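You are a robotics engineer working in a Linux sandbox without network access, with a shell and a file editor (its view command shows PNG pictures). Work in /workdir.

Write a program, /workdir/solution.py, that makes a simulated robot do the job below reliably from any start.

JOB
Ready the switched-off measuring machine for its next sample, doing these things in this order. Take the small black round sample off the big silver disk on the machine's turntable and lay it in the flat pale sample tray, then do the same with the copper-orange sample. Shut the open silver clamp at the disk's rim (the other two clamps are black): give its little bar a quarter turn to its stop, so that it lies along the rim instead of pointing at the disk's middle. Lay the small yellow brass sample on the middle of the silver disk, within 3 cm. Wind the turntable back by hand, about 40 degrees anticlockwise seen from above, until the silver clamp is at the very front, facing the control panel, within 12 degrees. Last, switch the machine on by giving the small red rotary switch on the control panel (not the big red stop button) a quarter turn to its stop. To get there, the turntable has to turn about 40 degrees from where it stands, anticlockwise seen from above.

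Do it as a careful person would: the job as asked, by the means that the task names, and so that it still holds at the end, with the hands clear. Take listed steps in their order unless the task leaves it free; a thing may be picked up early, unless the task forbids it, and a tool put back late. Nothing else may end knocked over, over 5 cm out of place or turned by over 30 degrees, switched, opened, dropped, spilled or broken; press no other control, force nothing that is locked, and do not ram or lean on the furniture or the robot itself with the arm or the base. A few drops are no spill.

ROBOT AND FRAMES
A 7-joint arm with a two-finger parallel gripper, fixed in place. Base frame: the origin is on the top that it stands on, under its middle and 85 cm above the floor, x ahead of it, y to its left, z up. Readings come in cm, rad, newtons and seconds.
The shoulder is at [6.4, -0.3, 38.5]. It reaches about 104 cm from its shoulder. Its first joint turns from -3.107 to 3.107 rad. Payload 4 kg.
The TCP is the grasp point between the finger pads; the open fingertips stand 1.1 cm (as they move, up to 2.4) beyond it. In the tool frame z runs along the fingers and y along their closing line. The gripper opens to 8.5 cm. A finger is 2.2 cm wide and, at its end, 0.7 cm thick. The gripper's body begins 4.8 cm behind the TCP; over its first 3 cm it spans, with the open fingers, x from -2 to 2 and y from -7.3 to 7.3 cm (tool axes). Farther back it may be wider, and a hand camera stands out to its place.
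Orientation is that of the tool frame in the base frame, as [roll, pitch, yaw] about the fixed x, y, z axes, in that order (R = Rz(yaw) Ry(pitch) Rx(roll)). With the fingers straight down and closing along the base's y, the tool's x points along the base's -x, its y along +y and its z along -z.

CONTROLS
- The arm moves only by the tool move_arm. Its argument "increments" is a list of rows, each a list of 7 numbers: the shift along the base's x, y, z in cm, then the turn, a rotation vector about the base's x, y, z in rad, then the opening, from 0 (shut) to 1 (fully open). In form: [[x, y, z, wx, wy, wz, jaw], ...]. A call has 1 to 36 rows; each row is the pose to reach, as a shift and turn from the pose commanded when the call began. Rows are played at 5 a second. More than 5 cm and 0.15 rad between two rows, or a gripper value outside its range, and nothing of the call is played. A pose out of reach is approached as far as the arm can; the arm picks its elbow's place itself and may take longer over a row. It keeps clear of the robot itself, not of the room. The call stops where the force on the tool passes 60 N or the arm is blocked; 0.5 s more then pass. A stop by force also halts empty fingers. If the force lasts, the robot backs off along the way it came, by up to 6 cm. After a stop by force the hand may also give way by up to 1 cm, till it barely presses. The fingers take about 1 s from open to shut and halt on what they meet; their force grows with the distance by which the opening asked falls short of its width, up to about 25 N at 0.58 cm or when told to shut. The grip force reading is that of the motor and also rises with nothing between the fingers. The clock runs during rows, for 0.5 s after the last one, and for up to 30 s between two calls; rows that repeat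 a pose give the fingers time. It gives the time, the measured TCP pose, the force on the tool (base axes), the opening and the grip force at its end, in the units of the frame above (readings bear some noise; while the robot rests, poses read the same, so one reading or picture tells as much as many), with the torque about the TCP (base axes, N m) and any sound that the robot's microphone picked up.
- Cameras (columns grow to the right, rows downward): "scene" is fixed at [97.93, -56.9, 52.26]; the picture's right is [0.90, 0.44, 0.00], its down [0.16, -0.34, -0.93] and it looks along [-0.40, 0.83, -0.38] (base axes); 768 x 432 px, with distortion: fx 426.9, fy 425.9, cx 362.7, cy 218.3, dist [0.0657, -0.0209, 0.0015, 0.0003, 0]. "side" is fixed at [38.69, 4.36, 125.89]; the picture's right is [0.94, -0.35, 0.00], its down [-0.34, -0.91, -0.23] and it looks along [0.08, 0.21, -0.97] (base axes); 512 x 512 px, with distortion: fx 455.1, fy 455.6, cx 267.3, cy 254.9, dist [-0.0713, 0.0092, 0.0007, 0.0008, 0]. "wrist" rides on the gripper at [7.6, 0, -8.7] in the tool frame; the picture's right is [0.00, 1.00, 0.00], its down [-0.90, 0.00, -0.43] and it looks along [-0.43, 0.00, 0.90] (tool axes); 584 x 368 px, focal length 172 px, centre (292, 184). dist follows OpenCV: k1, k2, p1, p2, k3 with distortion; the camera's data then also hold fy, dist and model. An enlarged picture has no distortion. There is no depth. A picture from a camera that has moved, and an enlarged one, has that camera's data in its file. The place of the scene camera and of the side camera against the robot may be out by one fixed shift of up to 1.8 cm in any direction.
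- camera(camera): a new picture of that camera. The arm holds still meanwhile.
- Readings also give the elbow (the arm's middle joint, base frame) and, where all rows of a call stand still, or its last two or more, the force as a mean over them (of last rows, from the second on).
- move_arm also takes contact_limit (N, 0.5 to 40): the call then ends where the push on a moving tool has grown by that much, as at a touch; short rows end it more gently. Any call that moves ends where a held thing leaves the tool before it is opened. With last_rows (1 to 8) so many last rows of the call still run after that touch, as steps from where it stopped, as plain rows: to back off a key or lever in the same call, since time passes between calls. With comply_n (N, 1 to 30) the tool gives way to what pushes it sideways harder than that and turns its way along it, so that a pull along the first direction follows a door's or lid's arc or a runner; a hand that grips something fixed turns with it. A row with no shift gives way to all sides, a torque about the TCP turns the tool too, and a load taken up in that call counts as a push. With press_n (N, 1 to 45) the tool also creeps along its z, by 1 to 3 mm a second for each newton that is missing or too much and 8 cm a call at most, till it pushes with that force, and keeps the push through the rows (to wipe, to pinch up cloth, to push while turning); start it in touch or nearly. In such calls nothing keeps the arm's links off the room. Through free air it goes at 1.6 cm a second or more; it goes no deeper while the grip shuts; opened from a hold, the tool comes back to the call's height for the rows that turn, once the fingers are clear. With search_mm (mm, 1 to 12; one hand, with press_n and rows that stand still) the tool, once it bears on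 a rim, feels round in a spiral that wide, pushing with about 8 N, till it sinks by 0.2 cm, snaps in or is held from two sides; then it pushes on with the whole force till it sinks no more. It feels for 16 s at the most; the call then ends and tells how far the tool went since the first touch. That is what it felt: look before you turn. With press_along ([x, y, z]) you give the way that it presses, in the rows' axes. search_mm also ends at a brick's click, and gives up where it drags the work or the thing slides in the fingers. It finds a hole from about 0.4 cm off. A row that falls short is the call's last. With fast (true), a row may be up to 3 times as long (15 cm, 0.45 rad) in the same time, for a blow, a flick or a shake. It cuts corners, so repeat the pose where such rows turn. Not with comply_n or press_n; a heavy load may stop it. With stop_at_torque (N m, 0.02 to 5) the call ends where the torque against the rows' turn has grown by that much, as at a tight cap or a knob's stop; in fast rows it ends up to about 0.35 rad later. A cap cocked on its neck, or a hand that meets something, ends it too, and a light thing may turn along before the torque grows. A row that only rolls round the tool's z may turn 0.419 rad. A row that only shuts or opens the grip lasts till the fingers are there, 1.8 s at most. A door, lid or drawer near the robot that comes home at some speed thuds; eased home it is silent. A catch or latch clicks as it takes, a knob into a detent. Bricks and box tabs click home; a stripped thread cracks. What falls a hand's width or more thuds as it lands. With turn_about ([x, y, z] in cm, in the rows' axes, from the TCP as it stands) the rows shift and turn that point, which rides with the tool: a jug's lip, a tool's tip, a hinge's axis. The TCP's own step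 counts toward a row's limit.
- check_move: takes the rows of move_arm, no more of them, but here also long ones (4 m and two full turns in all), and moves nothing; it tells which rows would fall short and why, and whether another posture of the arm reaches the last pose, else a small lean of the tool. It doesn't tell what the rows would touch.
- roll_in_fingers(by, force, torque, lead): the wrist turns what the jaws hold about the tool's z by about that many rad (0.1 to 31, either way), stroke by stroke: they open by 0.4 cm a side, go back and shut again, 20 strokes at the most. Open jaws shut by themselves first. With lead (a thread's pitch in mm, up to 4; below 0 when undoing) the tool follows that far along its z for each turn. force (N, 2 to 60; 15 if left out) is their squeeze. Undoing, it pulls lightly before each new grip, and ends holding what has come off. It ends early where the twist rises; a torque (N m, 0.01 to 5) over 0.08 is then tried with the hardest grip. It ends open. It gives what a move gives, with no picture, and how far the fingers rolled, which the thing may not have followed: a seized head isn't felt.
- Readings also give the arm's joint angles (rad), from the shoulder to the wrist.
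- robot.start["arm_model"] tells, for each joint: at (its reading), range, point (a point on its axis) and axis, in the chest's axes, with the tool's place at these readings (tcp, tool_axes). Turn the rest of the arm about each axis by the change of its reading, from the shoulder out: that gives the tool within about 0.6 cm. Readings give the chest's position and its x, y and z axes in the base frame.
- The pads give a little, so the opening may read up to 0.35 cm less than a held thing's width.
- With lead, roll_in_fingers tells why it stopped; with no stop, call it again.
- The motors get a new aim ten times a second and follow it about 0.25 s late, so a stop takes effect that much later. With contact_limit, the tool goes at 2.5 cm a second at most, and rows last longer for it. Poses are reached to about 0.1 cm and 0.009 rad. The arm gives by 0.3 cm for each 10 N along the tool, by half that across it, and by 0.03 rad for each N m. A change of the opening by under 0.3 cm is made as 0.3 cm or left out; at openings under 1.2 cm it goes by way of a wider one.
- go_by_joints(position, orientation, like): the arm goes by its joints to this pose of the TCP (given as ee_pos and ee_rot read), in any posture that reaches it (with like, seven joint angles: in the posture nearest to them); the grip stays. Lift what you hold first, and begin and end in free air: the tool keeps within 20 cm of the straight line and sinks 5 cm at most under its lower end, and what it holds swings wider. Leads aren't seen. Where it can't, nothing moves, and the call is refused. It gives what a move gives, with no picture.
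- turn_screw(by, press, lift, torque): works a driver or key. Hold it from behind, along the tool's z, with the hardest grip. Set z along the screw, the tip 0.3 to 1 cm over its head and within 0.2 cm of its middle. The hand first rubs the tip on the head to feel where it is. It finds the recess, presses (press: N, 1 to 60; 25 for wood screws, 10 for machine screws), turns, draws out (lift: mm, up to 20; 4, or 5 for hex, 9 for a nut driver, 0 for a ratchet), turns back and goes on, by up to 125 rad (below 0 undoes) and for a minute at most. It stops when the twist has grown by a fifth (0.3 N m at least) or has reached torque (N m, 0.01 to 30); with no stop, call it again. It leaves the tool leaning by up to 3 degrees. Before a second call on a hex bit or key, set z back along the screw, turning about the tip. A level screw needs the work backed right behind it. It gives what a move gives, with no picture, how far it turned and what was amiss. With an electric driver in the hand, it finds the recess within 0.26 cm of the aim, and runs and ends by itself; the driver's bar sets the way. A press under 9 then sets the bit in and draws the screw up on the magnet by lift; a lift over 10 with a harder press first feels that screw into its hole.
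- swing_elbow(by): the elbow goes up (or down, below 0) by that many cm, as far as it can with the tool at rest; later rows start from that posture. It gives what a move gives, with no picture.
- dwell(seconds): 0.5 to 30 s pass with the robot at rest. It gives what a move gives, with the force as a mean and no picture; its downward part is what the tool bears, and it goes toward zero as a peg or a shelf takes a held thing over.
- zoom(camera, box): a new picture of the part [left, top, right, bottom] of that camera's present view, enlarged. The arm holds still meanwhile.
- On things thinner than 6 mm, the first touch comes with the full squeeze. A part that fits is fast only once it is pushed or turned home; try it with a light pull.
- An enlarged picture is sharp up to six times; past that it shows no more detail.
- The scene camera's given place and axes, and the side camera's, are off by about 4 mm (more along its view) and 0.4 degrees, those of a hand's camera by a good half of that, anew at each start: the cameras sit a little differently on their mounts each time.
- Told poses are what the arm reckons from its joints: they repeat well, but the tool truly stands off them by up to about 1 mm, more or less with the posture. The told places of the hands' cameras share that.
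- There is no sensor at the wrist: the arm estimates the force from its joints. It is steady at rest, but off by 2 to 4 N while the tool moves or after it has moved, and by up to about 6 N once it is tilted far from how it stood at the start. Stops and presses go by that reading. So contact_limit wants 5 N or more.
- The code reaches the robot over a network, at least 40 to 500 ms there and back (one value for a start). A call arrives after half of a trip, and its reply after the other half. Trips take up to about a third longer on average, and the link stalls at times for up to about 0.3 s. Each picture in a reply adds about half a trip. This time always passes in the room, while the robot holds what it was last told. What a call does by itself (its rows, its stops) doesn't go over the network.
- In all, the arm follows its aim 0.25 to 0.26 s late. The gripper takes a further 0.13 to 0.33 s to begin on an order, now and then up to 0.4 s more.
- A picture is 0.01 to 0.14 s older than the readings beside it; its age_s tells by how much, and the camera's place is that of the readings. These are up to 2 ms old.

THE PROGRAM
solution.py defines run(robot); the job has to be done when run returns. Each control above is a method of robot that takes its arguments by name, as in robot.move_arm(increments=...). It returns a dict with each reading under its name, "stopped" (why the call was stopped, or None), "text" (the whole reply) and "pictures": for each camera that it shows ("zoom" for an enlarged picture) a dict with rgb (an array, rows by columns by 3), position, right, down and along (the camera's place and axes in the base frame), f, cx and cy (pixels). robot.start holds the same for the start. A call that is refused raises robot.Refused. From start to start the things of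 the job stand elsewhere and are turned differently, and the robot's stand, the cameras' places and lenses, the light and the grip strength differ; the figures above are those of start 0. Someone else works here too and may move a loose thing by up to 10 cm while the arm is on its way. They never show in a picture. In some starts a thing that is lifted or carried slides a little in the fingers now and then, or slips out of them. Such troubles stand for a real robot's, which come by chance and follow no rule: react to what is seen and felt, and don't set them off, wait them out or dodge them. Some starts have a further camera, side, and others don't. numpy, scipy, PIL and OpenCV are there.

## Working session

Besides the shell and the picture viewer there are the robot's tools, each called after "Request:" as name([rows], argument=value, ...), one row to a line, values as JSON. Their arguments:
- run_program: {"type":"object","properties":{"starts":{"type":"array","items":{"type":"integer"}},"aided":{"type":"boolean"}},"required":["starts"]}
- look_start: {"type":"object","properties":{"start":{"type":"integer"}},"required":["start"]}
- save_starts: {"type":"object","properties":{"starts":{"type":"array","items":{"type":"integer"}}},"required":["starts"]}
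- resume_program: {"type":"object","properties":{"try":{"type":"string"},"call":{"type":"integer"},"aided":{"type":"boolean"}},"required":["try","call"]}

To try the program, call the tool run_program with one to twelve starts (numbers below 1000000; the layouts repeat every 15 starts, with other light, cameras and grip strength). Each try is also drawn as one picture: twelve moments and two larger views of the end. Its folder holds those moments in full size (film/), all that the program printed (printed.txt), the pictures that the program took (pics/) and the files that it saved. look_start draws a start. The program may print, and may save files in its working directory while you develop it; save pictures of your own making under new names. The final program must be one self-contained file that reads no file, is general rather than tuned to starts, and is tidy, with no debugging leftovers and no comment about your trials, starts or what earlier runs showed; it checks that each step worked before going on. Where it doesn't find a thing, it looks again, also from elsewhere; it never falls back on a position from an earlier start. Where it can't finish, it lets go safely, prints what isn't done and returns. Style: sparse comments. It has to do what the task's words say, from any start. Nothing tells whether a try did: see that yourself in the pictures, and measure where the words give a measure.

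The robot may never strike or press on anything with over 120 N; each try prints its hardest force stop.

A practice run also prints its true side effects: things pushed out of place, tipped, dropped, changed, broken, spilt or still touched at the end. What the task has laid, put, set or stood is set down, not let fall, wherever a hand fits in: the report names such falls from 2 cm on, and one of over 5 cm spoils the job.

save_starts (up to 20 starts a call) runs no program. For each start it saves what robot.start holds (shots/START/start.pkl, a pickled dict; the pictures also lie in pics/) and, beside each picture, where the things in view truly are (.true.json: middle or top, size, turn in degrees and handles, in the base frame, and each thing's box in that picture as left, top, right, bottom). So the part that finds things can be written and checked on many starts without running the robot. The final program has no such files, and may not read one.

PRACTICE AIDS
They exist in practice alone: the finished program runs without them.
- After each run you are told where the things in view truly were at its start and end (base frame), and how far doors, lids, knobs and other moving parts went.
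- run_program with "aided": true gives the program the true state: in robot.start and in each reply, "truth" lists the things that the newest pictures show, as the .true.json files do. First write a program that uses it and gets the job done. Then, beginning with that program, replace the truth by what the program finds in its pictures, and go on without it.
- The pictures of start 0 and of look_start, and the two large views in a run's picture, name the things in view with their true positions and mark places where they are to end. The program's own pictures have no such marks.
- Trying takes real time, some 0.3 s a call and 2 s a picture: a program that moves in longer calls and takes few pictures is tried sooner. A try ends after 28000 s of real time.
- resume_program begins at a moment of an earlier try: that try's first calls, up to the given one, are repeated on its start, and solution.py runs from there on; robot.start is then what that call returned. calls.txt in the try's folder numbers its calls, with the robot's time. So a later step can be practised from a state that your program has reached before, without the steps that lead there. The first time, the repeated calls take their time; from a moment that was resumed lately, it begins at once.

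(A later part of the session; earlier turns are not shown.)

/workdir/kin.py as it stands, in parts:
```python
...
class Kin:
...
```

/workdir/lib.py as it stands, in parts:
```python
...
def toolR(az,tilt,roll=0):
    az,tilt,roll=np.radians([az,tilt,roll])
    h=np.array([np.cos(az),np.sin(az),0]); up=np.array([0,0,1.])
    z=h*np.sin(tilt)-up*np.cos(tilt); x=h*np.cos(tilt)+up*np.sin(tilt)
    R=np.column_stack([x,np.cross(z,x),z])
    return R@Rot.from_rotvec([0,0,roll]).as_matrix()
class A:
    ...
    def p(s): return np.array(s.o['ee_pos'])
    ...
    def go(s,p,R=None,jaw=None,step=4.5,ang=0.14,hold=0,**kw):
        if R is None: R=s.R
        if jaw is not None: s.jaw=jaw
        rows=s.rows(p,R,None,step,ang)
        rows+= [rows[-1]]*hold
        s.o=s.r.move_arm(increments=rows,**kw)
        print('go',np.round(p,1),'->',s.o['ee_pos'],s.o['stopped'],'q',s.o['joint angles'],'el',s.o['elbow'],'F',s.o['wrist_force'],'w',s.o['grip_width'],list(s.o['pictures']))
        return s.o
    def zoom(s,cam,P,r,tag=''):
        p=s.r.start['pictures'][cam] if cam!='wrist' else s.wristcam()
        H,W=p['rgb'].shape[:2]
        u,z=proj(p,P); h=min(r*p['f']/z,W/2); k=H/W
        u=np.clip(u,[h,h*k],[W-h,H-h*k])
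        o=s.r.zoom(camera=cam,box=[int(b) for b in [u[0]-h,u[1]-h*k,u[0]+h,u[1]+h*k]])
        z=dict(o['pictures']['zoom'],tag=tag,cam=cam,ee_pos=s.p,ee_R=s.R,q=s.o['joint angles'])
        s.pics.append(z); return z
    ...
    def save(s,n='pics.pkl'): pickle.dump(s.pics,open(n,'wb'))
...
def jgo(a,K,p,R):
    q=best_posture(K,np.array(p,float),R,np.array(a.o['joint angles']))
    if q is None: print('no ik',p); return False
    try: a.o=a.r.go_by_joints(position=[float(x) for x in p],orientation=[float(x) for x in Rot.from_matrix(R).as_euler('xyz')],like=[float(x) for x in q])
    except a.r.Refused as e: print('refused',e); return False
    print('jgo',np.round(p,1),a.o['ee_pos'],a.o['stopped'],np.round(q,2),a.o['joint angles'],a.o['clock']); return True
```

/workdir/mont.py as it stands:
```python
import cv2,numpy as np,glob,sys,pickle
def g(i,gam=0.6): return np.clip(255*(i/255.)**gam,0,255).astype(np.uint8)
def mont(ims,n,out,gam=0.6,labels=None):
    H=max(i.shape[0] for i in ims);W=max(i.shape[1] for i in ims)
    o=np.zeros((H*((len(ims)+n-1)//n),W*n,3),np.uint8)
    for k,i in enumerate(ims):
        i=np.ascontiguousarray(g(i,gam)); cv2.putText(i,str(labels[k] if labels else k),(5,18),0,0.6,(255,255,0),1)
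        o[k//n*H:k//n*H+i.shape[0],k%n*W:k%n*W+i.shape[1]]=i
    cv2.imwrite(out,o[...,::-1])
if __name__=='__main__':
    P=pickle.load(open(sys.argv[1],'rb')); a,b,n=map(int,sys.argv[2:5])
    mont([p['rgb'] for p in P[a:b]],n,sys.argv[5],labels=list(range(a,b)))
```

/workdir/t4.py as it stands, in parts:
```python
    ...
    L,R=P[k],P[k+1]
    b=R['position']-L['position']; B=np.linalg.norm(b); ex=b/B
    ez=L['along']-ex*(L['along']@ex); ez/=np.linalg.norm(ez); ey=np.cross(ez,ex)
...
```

View /workdir/tmp/a.png

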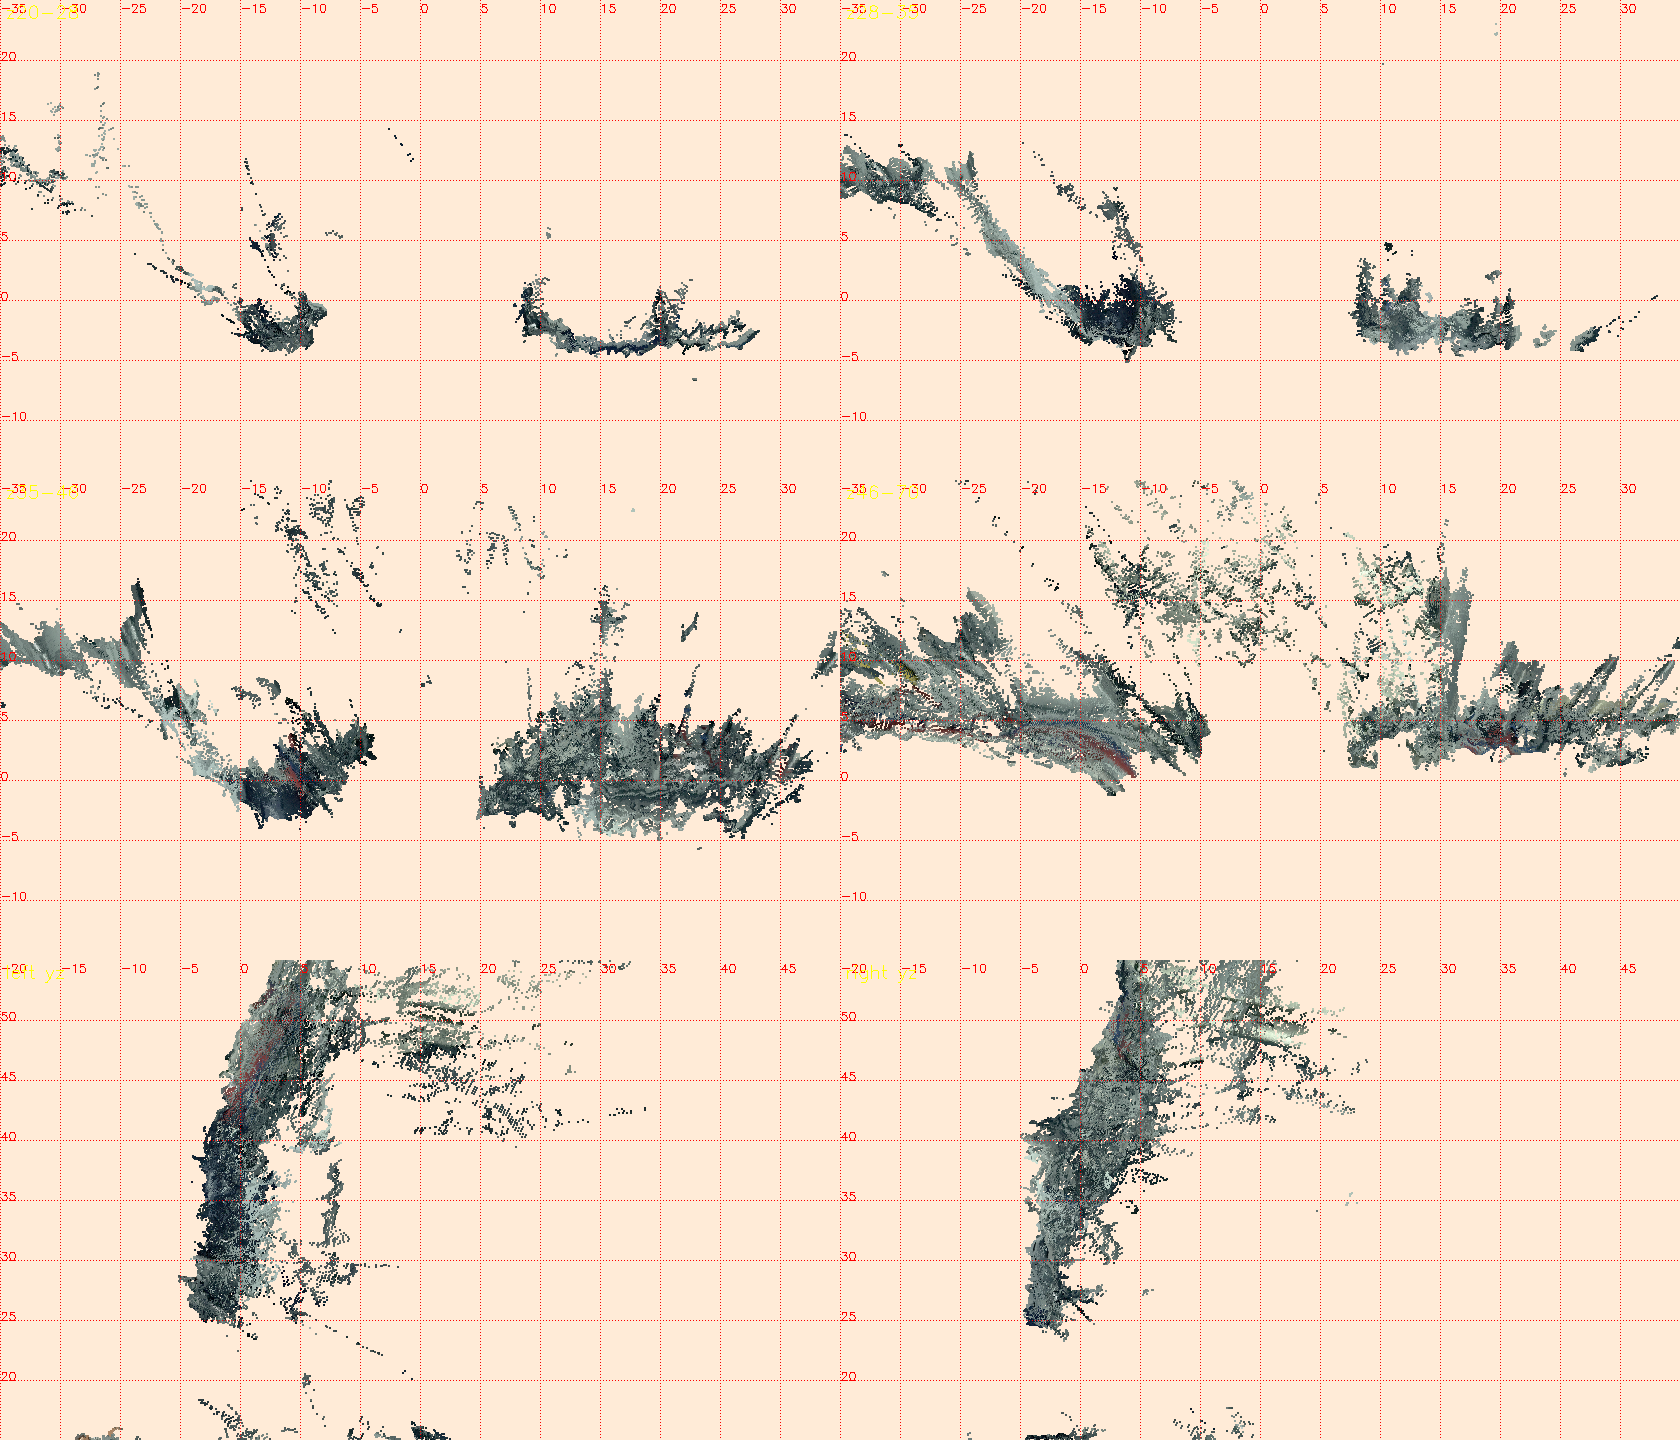

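```bash
cd /workdir; cat > rc.py <<'E'
import pickle,numpy as np,cv2
from mont import *
def rect(p,O,U,V,ur,vr,s,grid=2,gam=.6):
    O,U,V=[np.array(a,float) for a in (O,U,V)]
    u=ur[0]+(np.arange(int((ur[1]-ur[0])*s))+.5)/s; v=vr[1]-(np.arange(int((vr[1]-vr[0])*s))+.5)/s
    X=O+u[None,:,None]*U+v[:,None,None]*V-p['position']
    z=X@p['along']; x=(X@p['right'])/z;y=(X@p['down'])/z
    if 'dist' in p:
        k1,k2,p1,p2,k3=p['dist']; r=x*x+y*y; m=1+k1*r+k2*r*r
        x,y=x*m+2*p1*x*y+p2*(r+2*x*x),y*m+p1*(r+2*y*y)+2*p2*x*y
    im=cv2.remap(g(p['rgb'],gam),(p['cx']+p['f']*x-.5).astype('f4'),(p['cy']+p.get('fy',p['f'])*y-.5).astype('f4'),cv2.INTER_CUBIC)
    if grid:
      for a in np.arange(np.ceil(ur[0]/grid)*grid,ur[1],grid):
        x=min(int((a-ur[0])*s),im.shape[1]-1); im[::5,x]=(255,255,0); cv2.putText(im,'%g'%a,(x,12),0,.35,(255,255,0))
      for a in np.arange(np.ceil(vr[0]/grid)*grid,vr[1],grid):
        y=min(int((vr[1]-a)*s),im.shape[0]-1); im[y,::5]=(255,255,0); cv2.putText(im,'%g'%a,(0,y),0,.35,(255,255,0))
    return im
E
cat > t5.py <<'E'
from rc import *
P=pickle.load(open('runs/004_start0/pics.pkl','rb'))
c=np.array([41.8,60,0]);X=[1,0,0];Y=[0,1,0]
a=rect(P[21],c+[0,0,3],X,Y,(-30,24),(-50,-28),28)
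an=np.radians(47.5);r=np.array([np.cos(an),np.sin(an),0]);t=np.array([r[1],-r[0],0])
b=[rect(P[i],c+[0,0,h],t,r,(-4,4),(-22,-12),60,1) for i,h in [(15,15.5),(16,15.5),(17,15.5)]]
b.append(rect(P[22],[19.5,25.7,5.5],X,Y,(-3,3),(-5,5),60,1))
b=np.hstack(b)
mont([a,b],1,'tmp/a.png',1)
mont([P[i]['rgb'] for i in (15,16,17)],3,'tmp/b.png')
E
python3 t5.py
```

```text
(no output)
```

View /workdir/tmp/a.png

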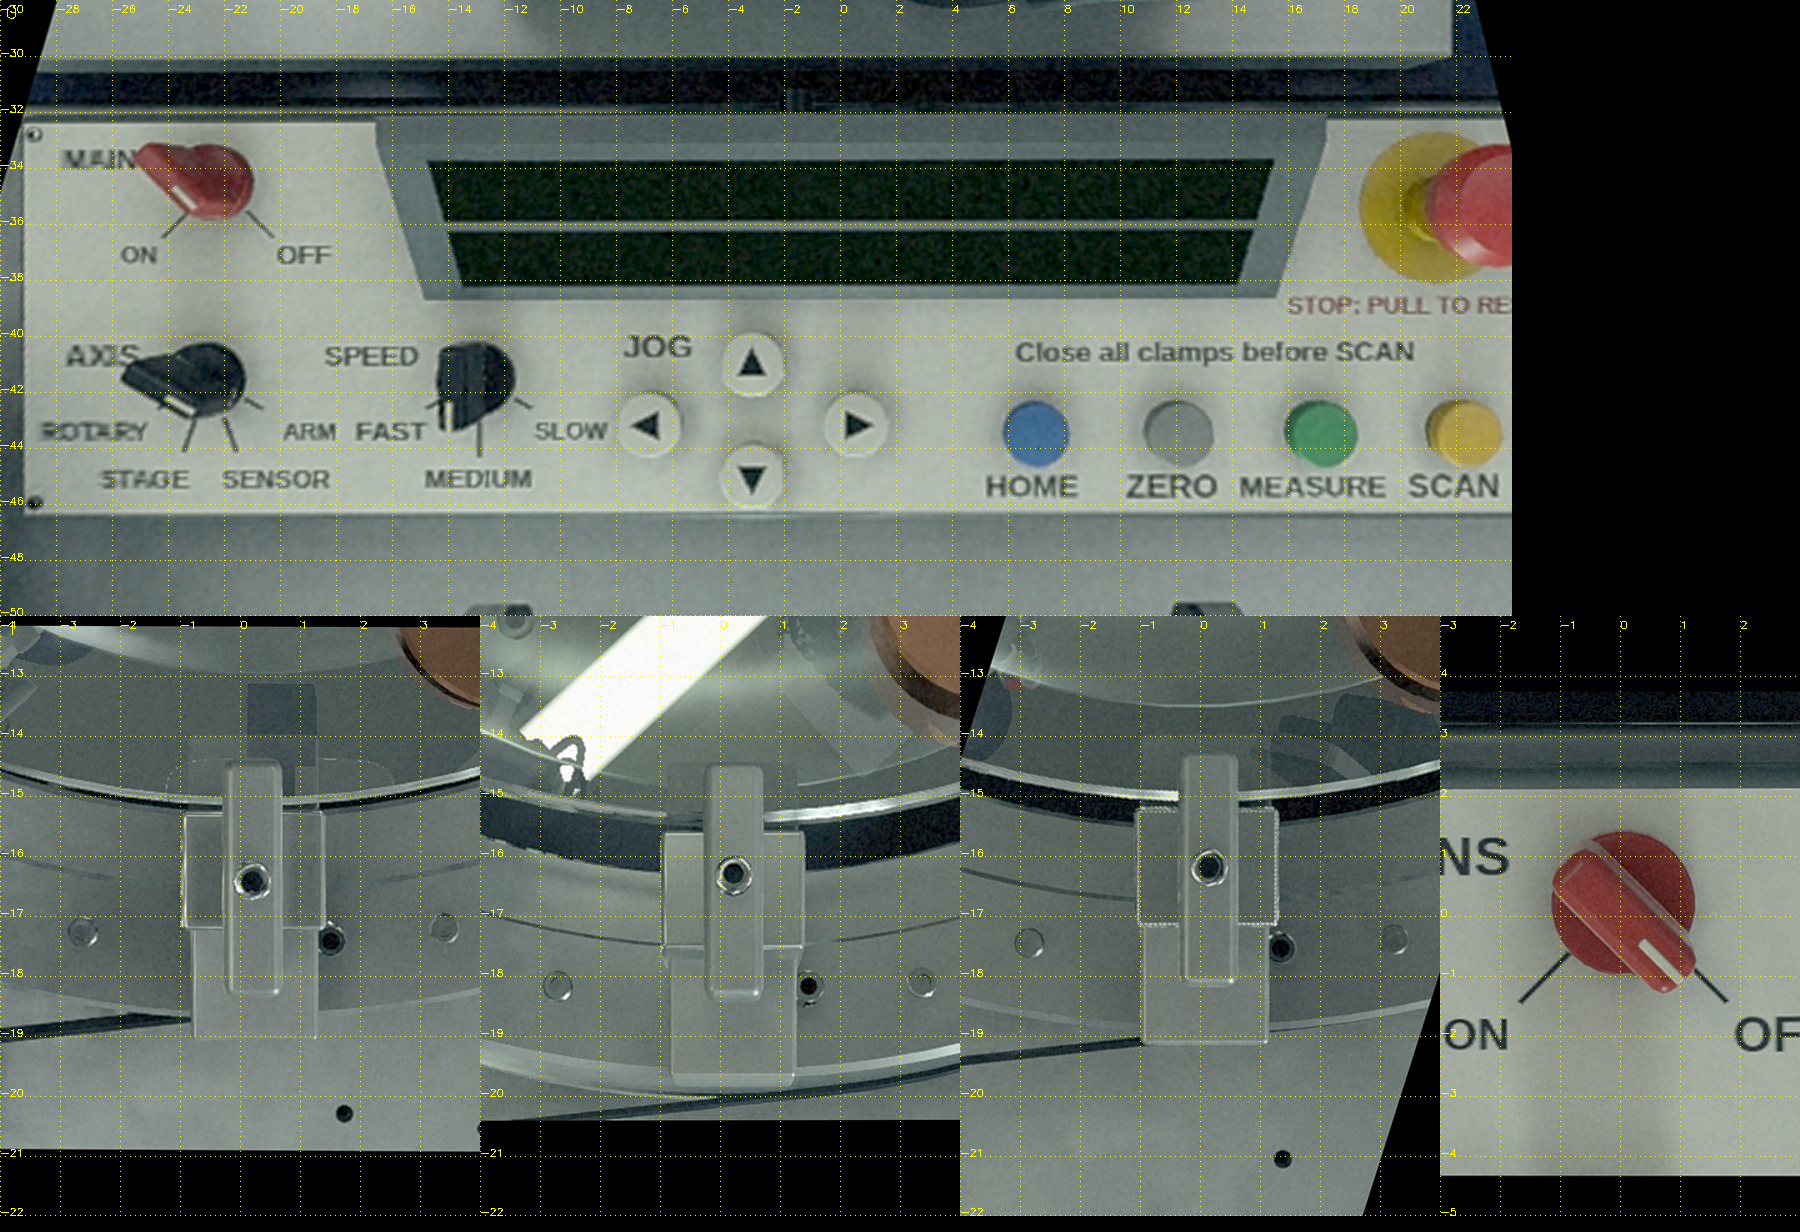

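View /workdir/tmp/b.png

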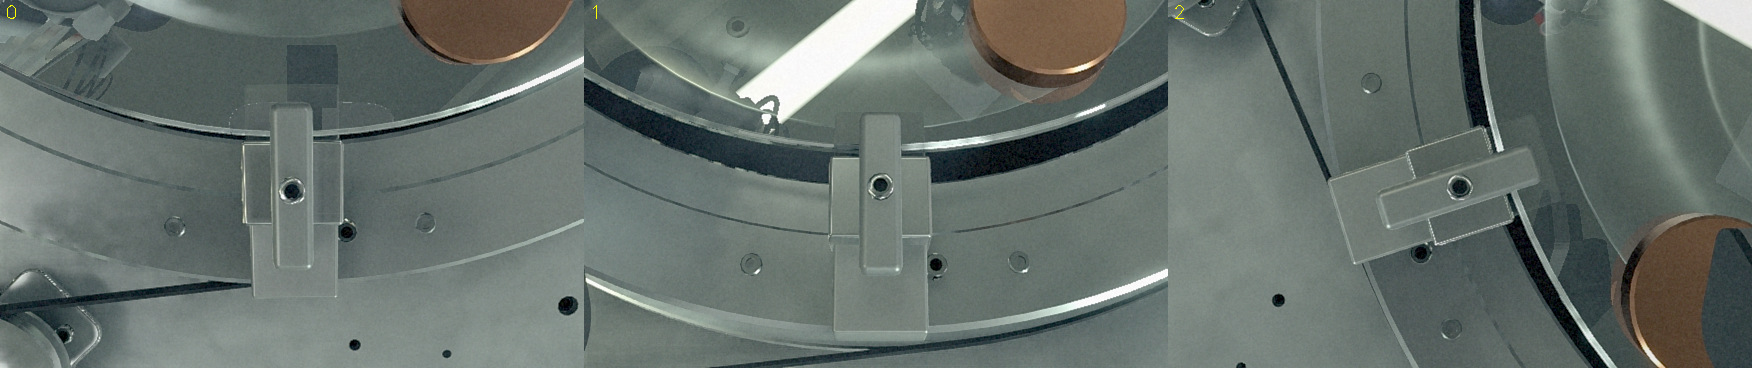

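```bash
cd /workdir; cat >> rc.py <<'E'
import json,glob
def truth(s):
    th={}
    for f in glob.glob(f'shots/{s}/pics/*.true.json'):
        for t in json.load(open(f))['things']: th[t['name']]=t
    return th
def mframe(s):
    th=truth(s); c=np.array(th['turntable']['centre'])*[1,1,0]; a=np.radians(th['middle of the circular disk']['yaw']+40)
    return c,np.array([np.cos(a),np.sin(a),0]),np.array([-np.sin(a),np.cos(a),0])
def start(s): return pickle.load(open(f'shots/{s}/start.pkl','rb'))
E
cat > t6.py <<'E'
from rc import *
o=[]
for s in [0,1,2,5,6,9,12,13]:
    c,X,Y=mframe(s); o.append(rect(start(s)['pictures']['side'],c,X,Y,(-60,100),(-85,-10),6,10))
mont(o,2,'tmp/a.png',1,[0,1,2,5,6,9,12,13])
for s in range(15):
    st=start(s);w=st['pictures']['wrist'];
    from scipy.spatial.transform import Rotation as Rot
    R=Rot.from_euler('xyz',st['ee_rot']).as_matrix(); c,X,Y=mframe(s)
    print(s,np.round(R.T@(w['position']-st['ee_pos']),2),np.round(R.T@w['along'],4),'start in machine',np.round([(st['ee_pos']-c)@X,(st['ee_pos']-c)@Y,st['ee_pos'][2]],1),'base',np.round([-c@X,-c@Y],1))
E
python3 t6.py
```

```text
0 [ 7.61 -0.15 -8.79] [-4.302e-01 -4.000e-04  9.027e-01] start in machine [-17.  -31.7  47.4] base [-41.8 -60. ]
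1 [ 7.68  0.11 -8.79] [-4.307e-01 -8.000e-04  9.025e-01] start in machine [-30.8 -24.   47.5] base [-41.8 -60. ]
2 [ 7.59  0.15 -8.77] [-0.429  -0.0022  0.9033] start in machine [ -2.9 -35.5  47.5] base [-41.8 -60. ]
3 [ 7.65  0.12 -8.8 ] [-4.294e-01  6.000e-04  9.031e-01] start in machine [ -7.8 -29.   49. ] base [-41.8 -60. ]
4 [ 7.7   0.11 -8.78] [-4.314e-01 -8.000e-04  9.022e-01] start in machine [  5.4 -33.5  40.9] base [-41.8 -60. ]
5 [ 7.47  0.04 -8.78] [-4.317e-01 -3.000e-04  9.020e-01] start in machine [-30.8 -24.   45. ] base [-41.8 -60. ]
6 [ 7.39 -0.   -8.79] [-4.302e-01 -4.000e-04  9.027e-01] start in machine [-13.5 -30.5  49.9] base [-36.8 -60. ]
7 [ 7.48 -0.06 -8.76] [-4.313e-01  6.000e-04  9.022e-01] start in machine [  2.3 -35.9  43.6] base [-36.8 -60. ]
8 [ 7.59 -0.12 -8.76] [-0.4298  0.002   0.9029] start in machine [  2.2 -46.8  48.6] base [-41.8 -60. ]
9 [ 7.55 -0.12 -8.75] [-4.309e-01  9.000e-04  9.024e-01] start in machine [ -3.3 -42.9  49.7] base [-36.8 -60. ]
10 [ 7.52 -0.11 -8.78] [-0.4294  0.      0.9031] start in machine [ -5.  -26.8  40.4] base [-36.8 -60. ]
11 [ 7.47 -0.09 -8.77] [-4.307e-01 -2.000e-04  9.025e-01] start in machine [-12.5 -18.7  40.7] base [-36.8 -60. ]
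12 [ 7.66  0.03 -8.76] [-0.4319  0.0026  0.9019] start in machine [ -5.4 -29.5  40.4] base [-36.8 -60. ]
13 [ 7.78  0.07 -8.76] [-4.308e-01  3.000e-04  9.024e-01] start in machine [-28.8 -14.7  49.5] base [-36.8 -60. ]
14 [ 7.53  0.11 -8.78] [-4.306e-01  1.000e-04  9.026e-01] start in machine [ -5.6 -31.8  47. ] base [-41.8 -60. ]
```

View /workdir/tmp/a.png

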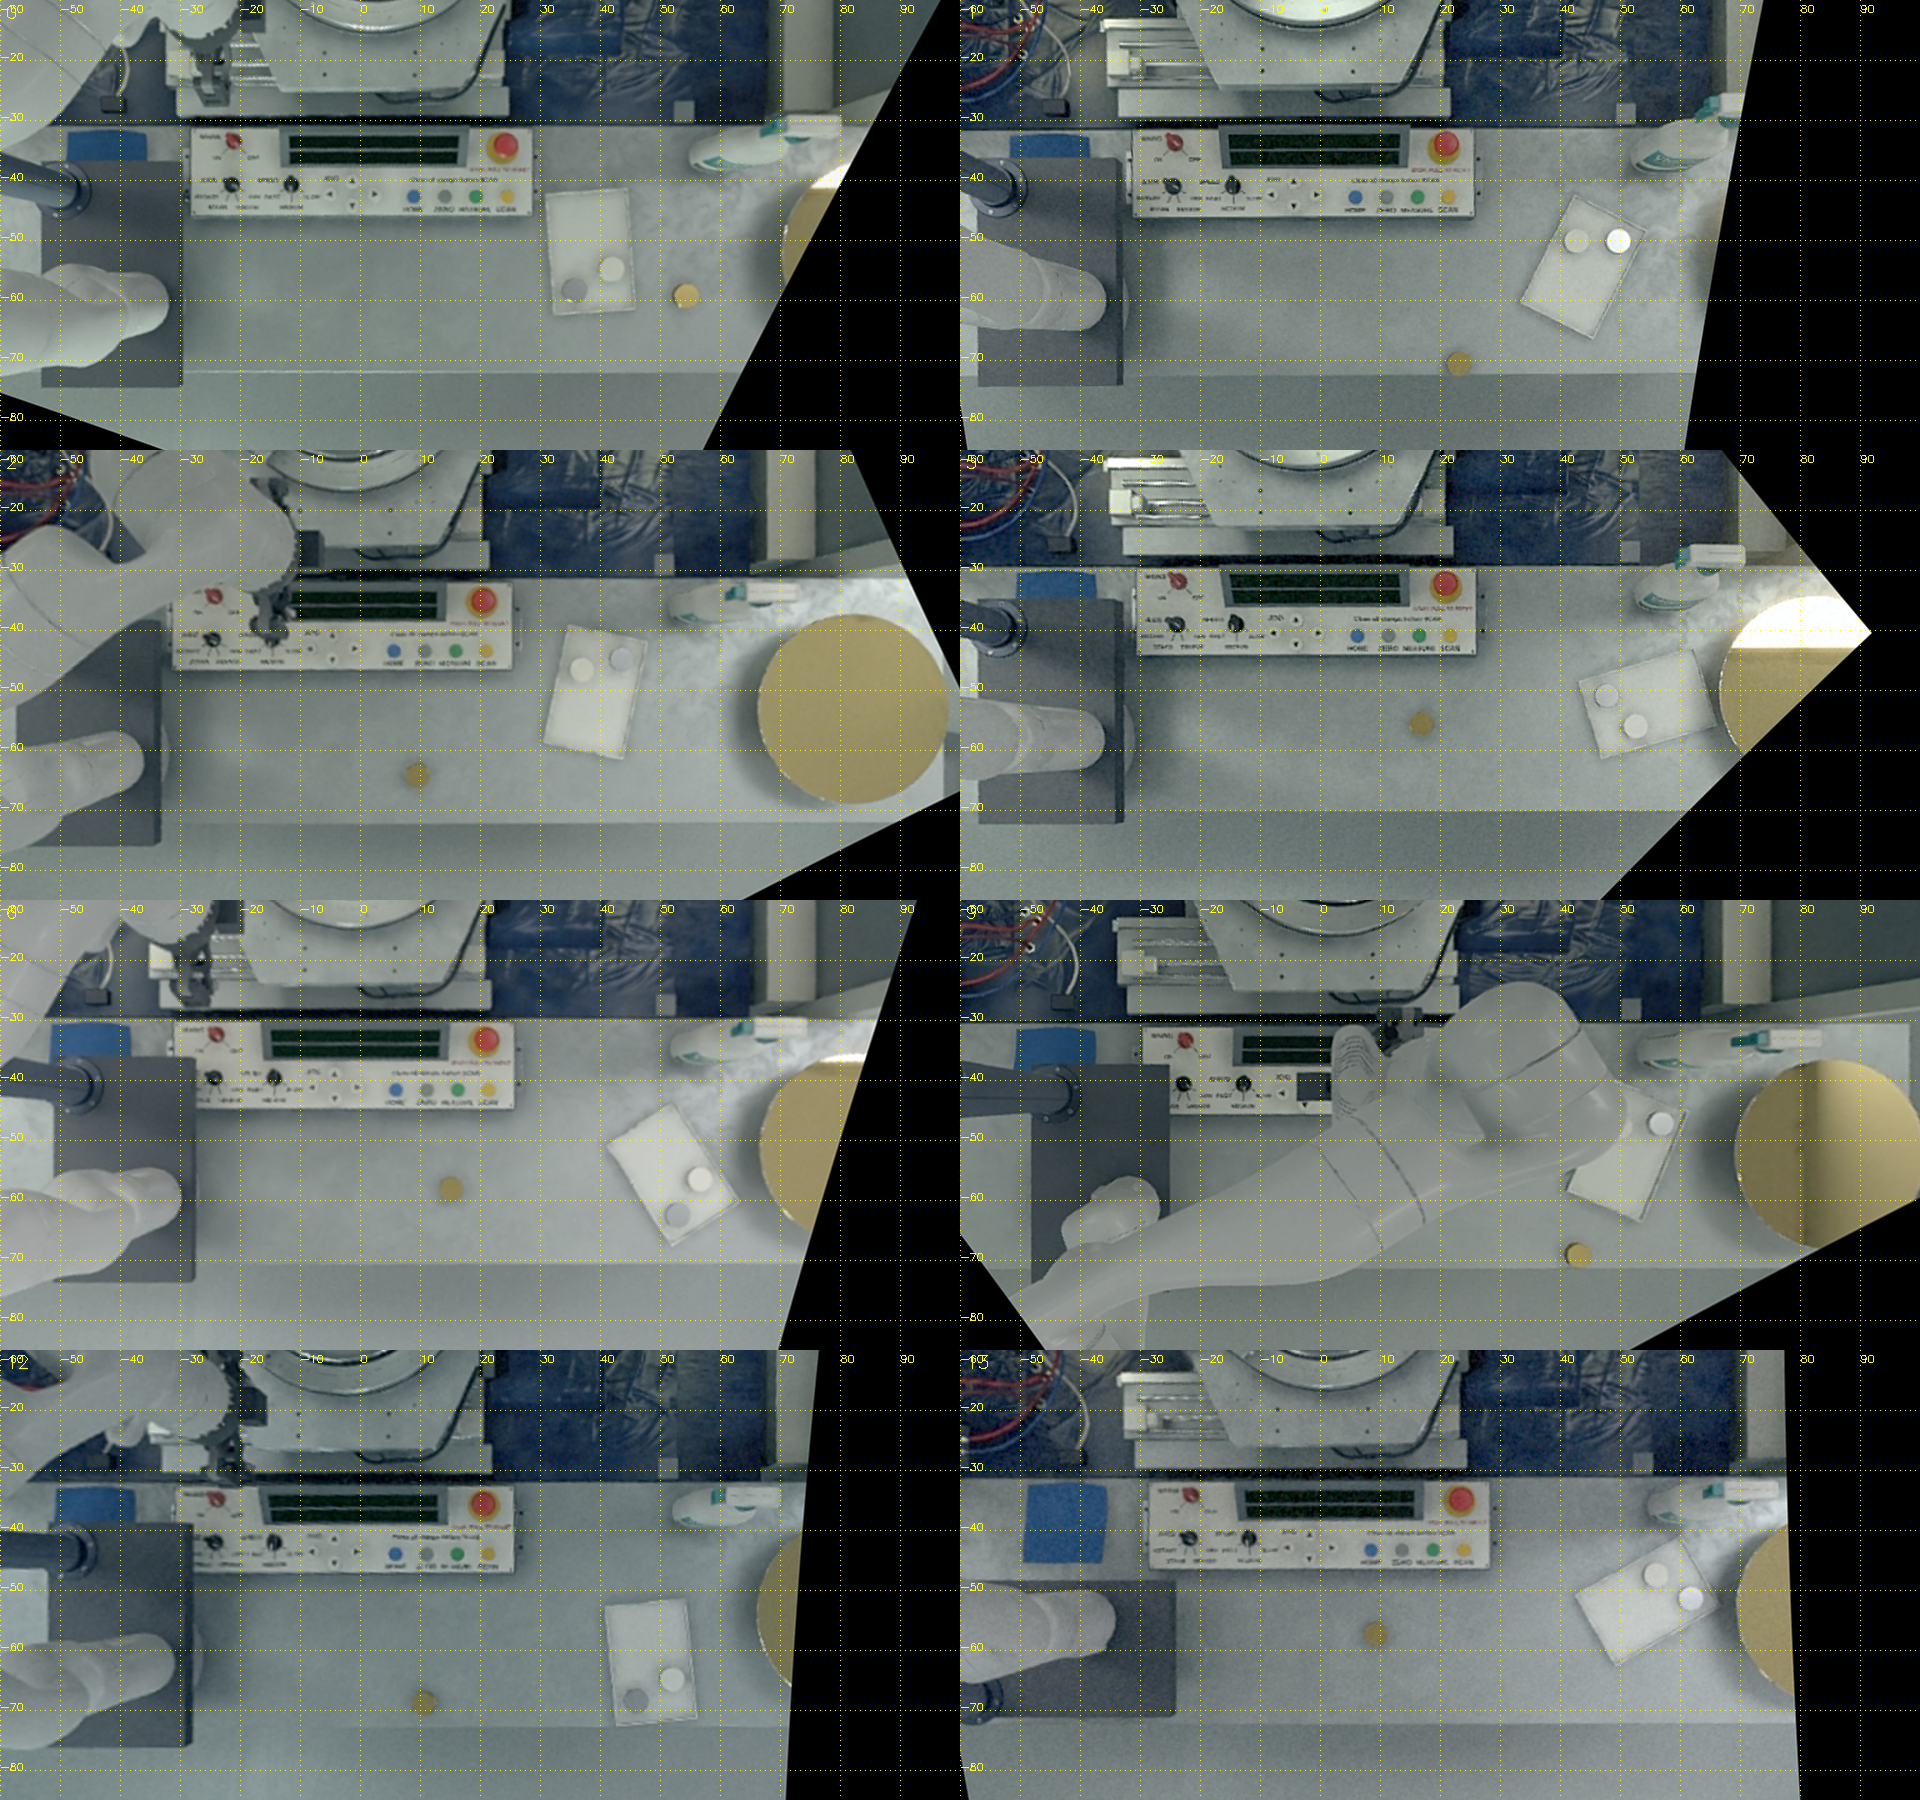

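```bash
cd /workdir; mkdir -p src; cat > src/a_head.py <<'E'
"""Readies the measuring machine for its next sample.

Lengths are in cm and angles in degrees. Work is done in the machine's frame: the origin is under
the turntable's middle at bench height, x runs along the control panel and y away from it.
A pose is (x, y, z, heading, tilt): the fingers lean by tilt from straight down towards heading,
and their closing line stays level.
"""
import itertools

import cv2
import numpy as np
from scipy import ndimage
from scipy.optimize import least_squares
from scipy.spatial.transform import Rotation

FULL_OPEN = 8.52
SAMPLE_RADIUS = 2.0
THICKNESS = {"black": 1.4, "copper": 1.0, "brass": 1.2}
DISK_TOP, DISK_RADIUS = 14.8, 15.1
TRAY_HALF, TRAY_FLOOR, TRAY_RIM = np.array([10.0, 6.75]), 0.25, 0.9
CLAMP_RADIUS, BAR_TOP, LUG_RADIUS, RING_TOP = 16.15, 15.5, 18.7, 13.1
SWITCH, BLADE_TOP = np.array([-22.3, -34.3]), 5.3
FRONT = -90.0


def box(x0, x1, y0, y1, z0, z1, berth=1.0):
    """An obstacle: middle, half sizes, corner radius, turn, heights, and the room it is given."""
    return [(x0 + x1) / 2, (y0 + y1) / 2, (x1 - x0) / 2, (y1 - y0) / 2, 0, 0, z0, z1, berth]


def post(xy, radius, z0, z1, berth=0.4):
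    return [xy[0], xy[1], 0, 0, radius, 0, z0, z1, berth]


WORKPLACE = [
    box(-99, 99, -72, -31, -9, 0, 0.1),                # bench
    box(-29.5, 26.5, -46.4, -31.5, 0, 3.6, 0.4),       # control panel
    box(-15, 15.5, -38.7, -32, 0, 5.6),                # display
    post((21.3, -35.3), 2.5, 0, 7.2, 1.0),             # stop button
    post((-22.6, -41.3), 1.5, 0, 5.4),                 # dials
    post((-13.0, -41.3), 1.5, 0, 5.4),
    box(-36, 22, -25, 25, 0, 8.5, 0.4),                # stage
    box(-33, -19, -13, 9, 0, 13),                      # belt pulleys
    post((0, 0), 19.4, 0, RING_TOP, 0.1),
    post((0, 0), DISK_RADIUS, 0, DISK_TOP, 0.1),
    box(-15.7, -8.2, -4.3, 3.5, 24.4, 46),             # probe
    box(-26, -15, -1.5, 12, 26.5, 43),                 # its bracket
    box(-42, -22, 7, 16, 26.5, 50),
    box(-42, -11, 2, 14, 46, 85),                      # its carriage
    box(-13, -4.5, 0, 8, 38, 62, 0.6),                 # its leads
    box(8, 32, -4.8, 15, 23.2, 42),                    # sensor head
    box(5, 13, -3.5, 4, 34, 43, 0.6),                  # its leads
    box(7, 36, 0.5, 15, 42, 85),                       # its carriage
    box(-60, 70, 13, 40, 40, 62),                      # gantry
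    box(-70, -38, -20, 8, 0, 52),                      # air hoses
    box(52.5, 66, -40, -31.5, 0, 28),                  # spray bottle
    post((80, -53), 15.5, 0, 8, 1.0),                  # spare disk
]


class Failure(Exception):
    """A step can't be finished."""


def unit(angle):
    angle = np.radians(angle)
    return np.stack([np.cos(angle), np.sin(angle)], -1)


def bearing(vector):
    return np.degrees(np.arctan2(vector[..., 1], vector[..., 0]))


def wrap(angle, period=360):
    return (angle + period / 2) % period - period / 2


def about_z(angle):
    return Rotation.from_euler("z", angle, degrees=True).as_matrix()


def tool_axes(pose):
    """The tool's x, y and z as columns, for one pose or many."""
    pose = np.asarray(pose, float)
    ch, sh = np.moveaxis(unit(pose[..., 3]), -1, 0)
    ct, st = np.moveaxis(unit(pose[..., 4]), -1, 0)
    return np.stack([np.stack([ch * ct, sh, ch * st], -1),
                     np.stack([sh * ct, -ch, sh * st], -1),
                     np.stack([st, 0 * st, -ct], -1)], -2)


def fingertip(width):
    """How far the fingertips stand beyond the TCP at this opening."""
    return np.sqrt(5.715 ** 2 - (width / 2 - 0.6) ** 2) - 3.3


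def pinch_pose(xy, z, heading, tilt, width):
    """The pose that brings the lowest edge of the fingertips to this place."""
    pose = np.array([*xy, z, heading, tilt], float)
    pose[:3] -= tool_axes(pose) @ [-1.1 * np.clip(tilt / 20, -1, 1), 0, fingertip(width)]
    return pose


def shifted(pose, back=0.0, up=0.0):
    return pose + [*(-back * unit(pose[3])), up, 0, 0]


def hand_spheres(width):
    """The hand as spheres (x, y, z, radius) in the tool frame."""
    half, tip = width / 2, fingertip(width)
    spheres = [(0, 0, z, 3.9) for z in (-12.5, -15, -18, -21, -24)] + [(0, 0, -27, 4.6), (0, 0, -31, 5.6)]
    spheres += [(8.3, 0, -10.2, 2.0), (5.6, 0, -11.6, 1.0)]
    for side in (-1, 1):
        spheres += [(0, 2.2 * side, -7, 2.3), (0, 1.2 * side, -10.5, 3.2)]
        spheres += [(6.2, y * side, -15.5, 1.9) for y in (1, 3.2)]
        spheres += [(-4.6, 0.8 * side, z, 1.2) for z in (-9.1, -11.3)]
        knuckle, joint = np.array([5.2 + 0.13 * width, -8.4]), np.array([half + 2.1, tip - 4.9])
        for x in (-1, 1):
            spheres += [(1.05 * x, y * side, z, 1.0) for y, z in np.linspace(knuckle, joint, 4)]
            spheres += [(0.75 * x, (half + 0.35) * side, tip - z, 0.35) for z in (0.35, 1.0)]
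            spheres += [(0.5 * x, (half + 0.7) * side, tip - z, 0.65) for z in (1.2, 2.4, 3.6)]
    return np.array(spheres)


def gaps(points, obstacles):
    """Distances from points (..., 3) to each obstacle (last axis)."""
    x, y, half_x, half_y, radius, turn, z0, z1, _ = np.asarray(obstacles, np.float32).T
    points = points.astype(np.float32)
    cos, sin = unit(turn).T
    dx, dy, z = points[..., :1] - x, points[..., 1:2] - y, points[..., 2:]
    a, b = np.abs(dx * cos + dy * sin) - half_x, np.abs(dy * cos - dx * sin) - half_y

    def corner(u, v):
        return np.sqrt(np.maximum(u, 0) ** 2 + np.maximum(v, 0) ** 2) + np.minimum(np.maximum(u, v), 0)

    return corner(corner(a, b) - radius, np.maximum(z0 - z, z - z1))


class Frame:
    """Where the machine stands in the robot's base frame."""

    def __init__(self, x=0.0, y=0.0, yaw=0.0):
        self.place = (x, y, yaw)
        self.origin, self.axes = np.array([x, y, 0.0]), about_z(yaw)

    def from_base(self, points):
        return (np.asarray(points) - self.origin) @ self.axes

    def to_base(self, points):
        return np.asarray(points) @ self.axes.T + self.origin


class Chain:
    """The arm's kinematics in the base frame, for many postures at once."""

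    def __init__(self, start):
        model, chest = start["arm_model"], np.array(start["chest position"])
        self.rest, self.limits = np.array(model["at"]), np.array(model["range"]).T
        self.points, self.tcp = model["point"] + chest, model["tcp"] + chest
        self.axes, self.tool = np.array(model["axis"]), np.array(model["tool_axes"]).T

    def forward(self, joints):
        turn, shift = np.tile(np.eye(3), (len(joints), 1, 1)), np.zeros((len(joints), 3))
        points, axes = [], []
        for point, axis, angle in zip(self.points, self.axes, (joints - self.rest).T):
            points.append(turn @ point + shift)
            axes.append(turn @ axis)
            turn = turn @ Rotation.from_rotvec(angle[:, None] * axis).as_matrix()
            shift = points[-1] - turn @ point
        return turn @ self.tcp + shift, turn @ self.tool, np.stack(points, 1), np.stack(axes, 1)

    def follow(self, joints, places, turns, rounds=2):
        """Moves the joints as little as possible towards the poses, as the arm's controller does."""
        for left in range(rounds, -1, -1):
            tcp, tool, points, axes = self.forward(joints)
            twist = Rotation.from_matrix(turns @ tool.transpose(0, 2, 1)).as_rotvec()
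            error = np.hstack([(places - tcp) / 100, twist])
            if not left:
                return joints, points, np.abs(error).max(1)
            jacobian = np.concatenate([np.cross(axes, tcp[:, None] - points) / 100, axes], 2)
            normal = jacobian.transpose(0, 2, 1) @ jacobian + 1e-4 * np.eye(6)
            step = (jacobian @ np.linalg.solve(normal, error[..., None]))[..., 0]
            joints = np.clip(joints + step / np.maximum(1, np.abs(step).max(1, keepdims=True) / 0.4), *self.limits)

    def room(self, joints):
        return np.minimum(joints - self.limits[0], self.limits[1] - joints).min(1)
E
cat > t7.py <<'E'
exec(open('src/a_head.py').read())
# static clearance of the hand for a sample anywhere on the disk
def clamps(a): return [post(CLAMP_RADIUS*unit(a+k),2.0,0,15.8) for k in (0,120,240)]
obs=np.array(WORKPLACE+clamps(-132.5))
S=hand_spheres(5.8)
np.set_printoptions(precision=1,suppress=True,linewidth=200)
for xy in [(0,0),(-4.5,-11.3),(-9.1,5.1),(-1.2,11.3),(-5.2,8.2),(11.6,-3.9),(-11.2,-2.4),(-7.9,5.6),(-9.1,0),(-12.3,0),(-11.5,4.5),(-9,8.5),(12.3,0),(11,5.5),(8.7,8.7),(4,11.5),(-8.2,-9)]:
    P=np.array([pinch_pose(xy,DISK_TOP+.15,h,t,4) for h in range(0,200,10) for t in (20,30,40,45,50,55,60)])
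    d=np.full(len(P),9.)
    for up in (0,2.5):
        pts=P[:,None,:3]+[0,0,up]+S[:,:3]@tool_axes(P).transpose(0,2,1)
        g=(gaps(pts,obs)-S[:,3:]).min(1)
        d=np.minimum(d,g[:,10:].min(1))
    i=np.argsort(-d)[:5]
    print(xy,[(int(P[k,3]),int(P[k,4]),round(float(d[k]),1)) for k in i])
E
python3 t7.py
```

```text
(0, 0) [(90, 60, 1.7), (90, 55, 1.7), (90, 50, 1.4), (90, 45, 1.4), (80, 60, 1.0)]
(-4.5, -11.3) [(170, 45, 3.3), (160, 60, 3.3), (170, 40, 3.2), (160, 55, 3.1), (170, 50, 3.0)]
(-9.1, 5.1) [(130, 60, -0.3), (140, 60, -0.5), (120, 60, -0.6), (140, 55, -0.9), (130, 55, -0.9)]
(-1.2, 11.3) [(80, 45, 0.4), (90, 40, 0.4), (90, 55, 0.1), (90, 45, 0.1), (90, 50, 0.0)]
(-5.2, 8.2) [(120, 60, 0.2), (120, 55, 0.1), (120, 50, -0.3), (110, 60, -0.8), (120, 40, -0.9)]
(11.6, -3.9) [(40, 60, 1.2), (50, 60, 0.9), (50, 55, 0.8), (30, 60, 0.7), (60, 60, 0.5)]
(-11.2, -2.4) [(70, 60, 1.4), (120, 60, 1.4), (60, 60, 1.4), (110, 60, 1.0), (90, 55, 0.9)]
(-7.9, 5.6) [(130, 60, -0.3), (120, 60, -0.9), (130, 55, -0.9), (110, 60, -1.2), (130, 50, -1.4)]
(-9.1, 0) [(140, 60, 1.8), (130, 60, 1.0), (140, 55, 0.8), (150, 55, 0.7), (150, 60, 0.5)]
(-12.3, 0) [(90, 60, -0.2), (80, 60, -0.3), (100, 60, -0.3), (70, 60, -0.6), (110, 60, -0.6)]
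(-11.5, 4.5) [(140, 60, -0.6), (130, 60, -1.4), (140, 55, -1.6), (150, 60, -2.1), (130, 55, -2.2)]
(-9, 8.5) [(130, 60, -1.1), (120, 60, -1.2), (130, 55, -1.6), (110, 60, -1.7), (120, 55, -1.9)]
(12.3, 0) [(20, 60, -0.7), (90, 60, -0.7), (100, 60, -0.8), (80, 60, -0.8), (30, 60, -1.0)]
(11, 5.5) [(40, 60, -1.5), (40, 55, -2.1), (50, 60, -2.1), (60, 60, -2.1), (50, 55, -2.5)]
(8.7, 8.7) [(50, 60, -1.5), (50, 55, -2.1), (60, 60, -2.4), (70, 60, -2.4), (50, 50, -2.6)]
(4, 11.5) [(70, 60, -0.2), (70, 55, -0.5), (70, 50, -0.9), (70, 40, -1.0), (60, 55, -1.0)]
(-8.2, -9) [(50, 40, 2.2), (50, 45, 2.0), (50, 50, 1.8), (40, 45, 1.8), (60, 40, 1.7)]
```

```bash
cd /workdir; cat > t8.py <<'E'
exec(open('src/a_head.py').read())
def clamps(a): return [post(CLAMP_RADIUS*unit(a+k),2.0,0,15.8) for k in (0,120,240)]
obs=np.array(WORKPLACE+clamps(-132.5))
S=hand_spheres(5.8)
np.set_printoptions(precision=1,suppress=True,linewidth=200)
for xy,h,t in [((0,0),90,50),((-7.9,5.6),130,55),((-7.9,5.6),140,55),((-1.2,11.3),90,45)]:
  for up in (0,2.5):
    P=pinch_pose(xy,DISK_TOP+.15,h,t,4)
    pts=P[:3]+[0,0,up]+S[:,:3]@tool_axes(P).T
    g=(gaps(pts,obs)-S[:,3:])
    print(xy,h,t,up)
    for j in range(len(obs)):
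        i=g[:,j].argmin()
        if g[i,j]<2: print('   ',j,obs[j][:4],S[i],pts[i],g[i,j].round(1))
E
python3 t8.py
```

```text
(0, 0) 90 50 0
    9 [0. 0. 0. 0.] [-0.8 -3.2  1.6  0.3] [-3.2 -0.3 15.6] 0.5
    15 [20.   5.1 12.   9.9] [ 1.1  5.6 -6.6  1. ] [ 5.6 -5.4 22.3] 1.6
(0, 0) 90 50 2.5
    10 [-11.9  -0.4   3.8   3.9] [ 1.1 -5.6 -6.6  1. ] [-5.6 -5.4 24.8] 1.8
    15 [20.   5.1 12.   9.9] [ 1.1  5.6 -6.6  1. ] [ 5.6 -5.4 24.8] 1.4
(-7.9, 5.6) 130 55 0
    9 [0. 0. 0. 0.] [-0.8 -3.2  1.6  0.3] [-10.2   3.3  15.6] 0.5
    10 [-11.9  -0.4   3.8   3.9] [ 1.1 -6.  -8.4  1. ] [-7.7 -4.  22.8] 0.7
    15 [20.   5.1 12.   9.9] [  0.    0.  -21.    3.9] [ 3.9 -8.5 29.2] 1.6
(-7.9, 5.6) 130 55 2.5
    10 [-11.9  -0.4   3.8   3.9] [ 1.1 -5.6 -6.6  1. ] [-8.4 -2.6 24.3] -0.9
    15 [20.   5.1 12.   9.9] [  0.    0.  -21.    3.9] [ 3.9 -8.5 31.7] 1.6
    16 [9.  0.2 4.  3.8] [  0.    0.  -21.    3.9] [ 3.9 -8.5 31.7] 1.7
(-7.9, 5.6) 140 55 0
    9 [0. 0. 0. 0.] [-0.8 -3.2  1.6  0.3] [-9.7  2.9 15.6] 0.5
    10 [-11.9  -0.4   3.8   3.9] [ 1.1 -6.  -8.4  1. ] [-6.  -3.8 22.8] 1.7
    15 [20.   5.1 12.   9.9] [  0.    0.  -21.    3.9] [ 6.2 -6.2 29.2] -1.6
    16 [9.  0.2 4.  3.8] [  0.    0.  -24.    3.9] [ 8.1 -7.8 30.9] 1.4
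(-7.9, 5.6) 140 55 2.5
    10 [-11.9  -0.4   3.8   3.9] [ 1.1 -5.3 -4.8  1. ] [-7.9 -1.4 23.2] 0.2
    15 [20.   5.1 12.   9.9] [  0.    0.  -21.    3.9] [ 6.2 -6.2 31.7] -1.6
    16 [9.  0.2 4.  3.8] [  0.    0.  -21.    3.9] [ 6.2 -6.2 31.7] -0.3
(-1.2, 11.3) 90 45 0
    9 [0. 0. 0. 0.] [-0.8 -3.2  1.6  0.3] [-4.5 11.1 15.7] 0.5
    10 [-11.9  -0.4   3.8   3.9] [ 1.1 -6.  -8.4  1. ] [-7.2  5.3 24. ] 1.1
    16 [9.  0.2 4.  3.8] [  6.2   3.2 -15.5   1.9] [ 2.   3.9 32.7] 1.4
    24 [-4.9 15.4  0.   0. ] [ 0.8 -3.2  1.6  0.3] [-4.5 12.1 16.7] 1.2
(-1.2, 11.3) 90 45 2.5
    10 [-11.9  -0.4   3.8   3.9] [-1.1 -6.  -8.4  1. ] [-7.2  3.8 25. ] 0.1
    14 [-8.8  4.   4.2  4. ] [  6.2  -3.2 -15.5   1.9] [-4.4  3.9 35.2] 0.9
    16 [9.  0.2 4.  3.8] [  6.2   3.2 -15.5   1.9] [ 2.   3.9 35.2] 1.1
```

```bash
cd /workdir; cat > body.py <<'E'
def run(robot):
    a=A(robot); K=Kin(robot.start)
    T={t['name']:t for t in robot.start['truth']}
    c=np.array(T['turntable']['centre'])*[1,1,0]
    jgo(a,K,c+[0,-45,25],toolR(80,30))
    for cam in ['scene','side']:
        a.zoom(cam,c+[-6,0,22],17,cam); a.zoom(cam,c+[8,0,22],17,cam)
    if abs(T['copper sample']['centre'][1]-71.3)<.1:
      for x,y,zz,az,t in [(0,-14,21,90,80),(-2,-10,20,125,75),(-6,-14,21,60,80),(0,-4,21,90,60),(0,3,20,90,45),(0,3,20,90,30)]:
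        R=toolR(az,t); h=np.array([np.cos(np.radians(az)),np.sin(np.radians(az)),0])
        a.go(c+[0,-22,24],R,jaw=0.4)
        a.go(c+[x,y,zz],R,contact_limit=10)
        a.cam('wrist'); a.zoom('wrist',c+[-11,0,27],9); a.zoom('wrist',c+[10,0,27],9)
        a.go(c+[0,-22,24],R)
    a.save()
E
cat lib.py kin.py body.py > solution.py
```

```text
(no output)
```

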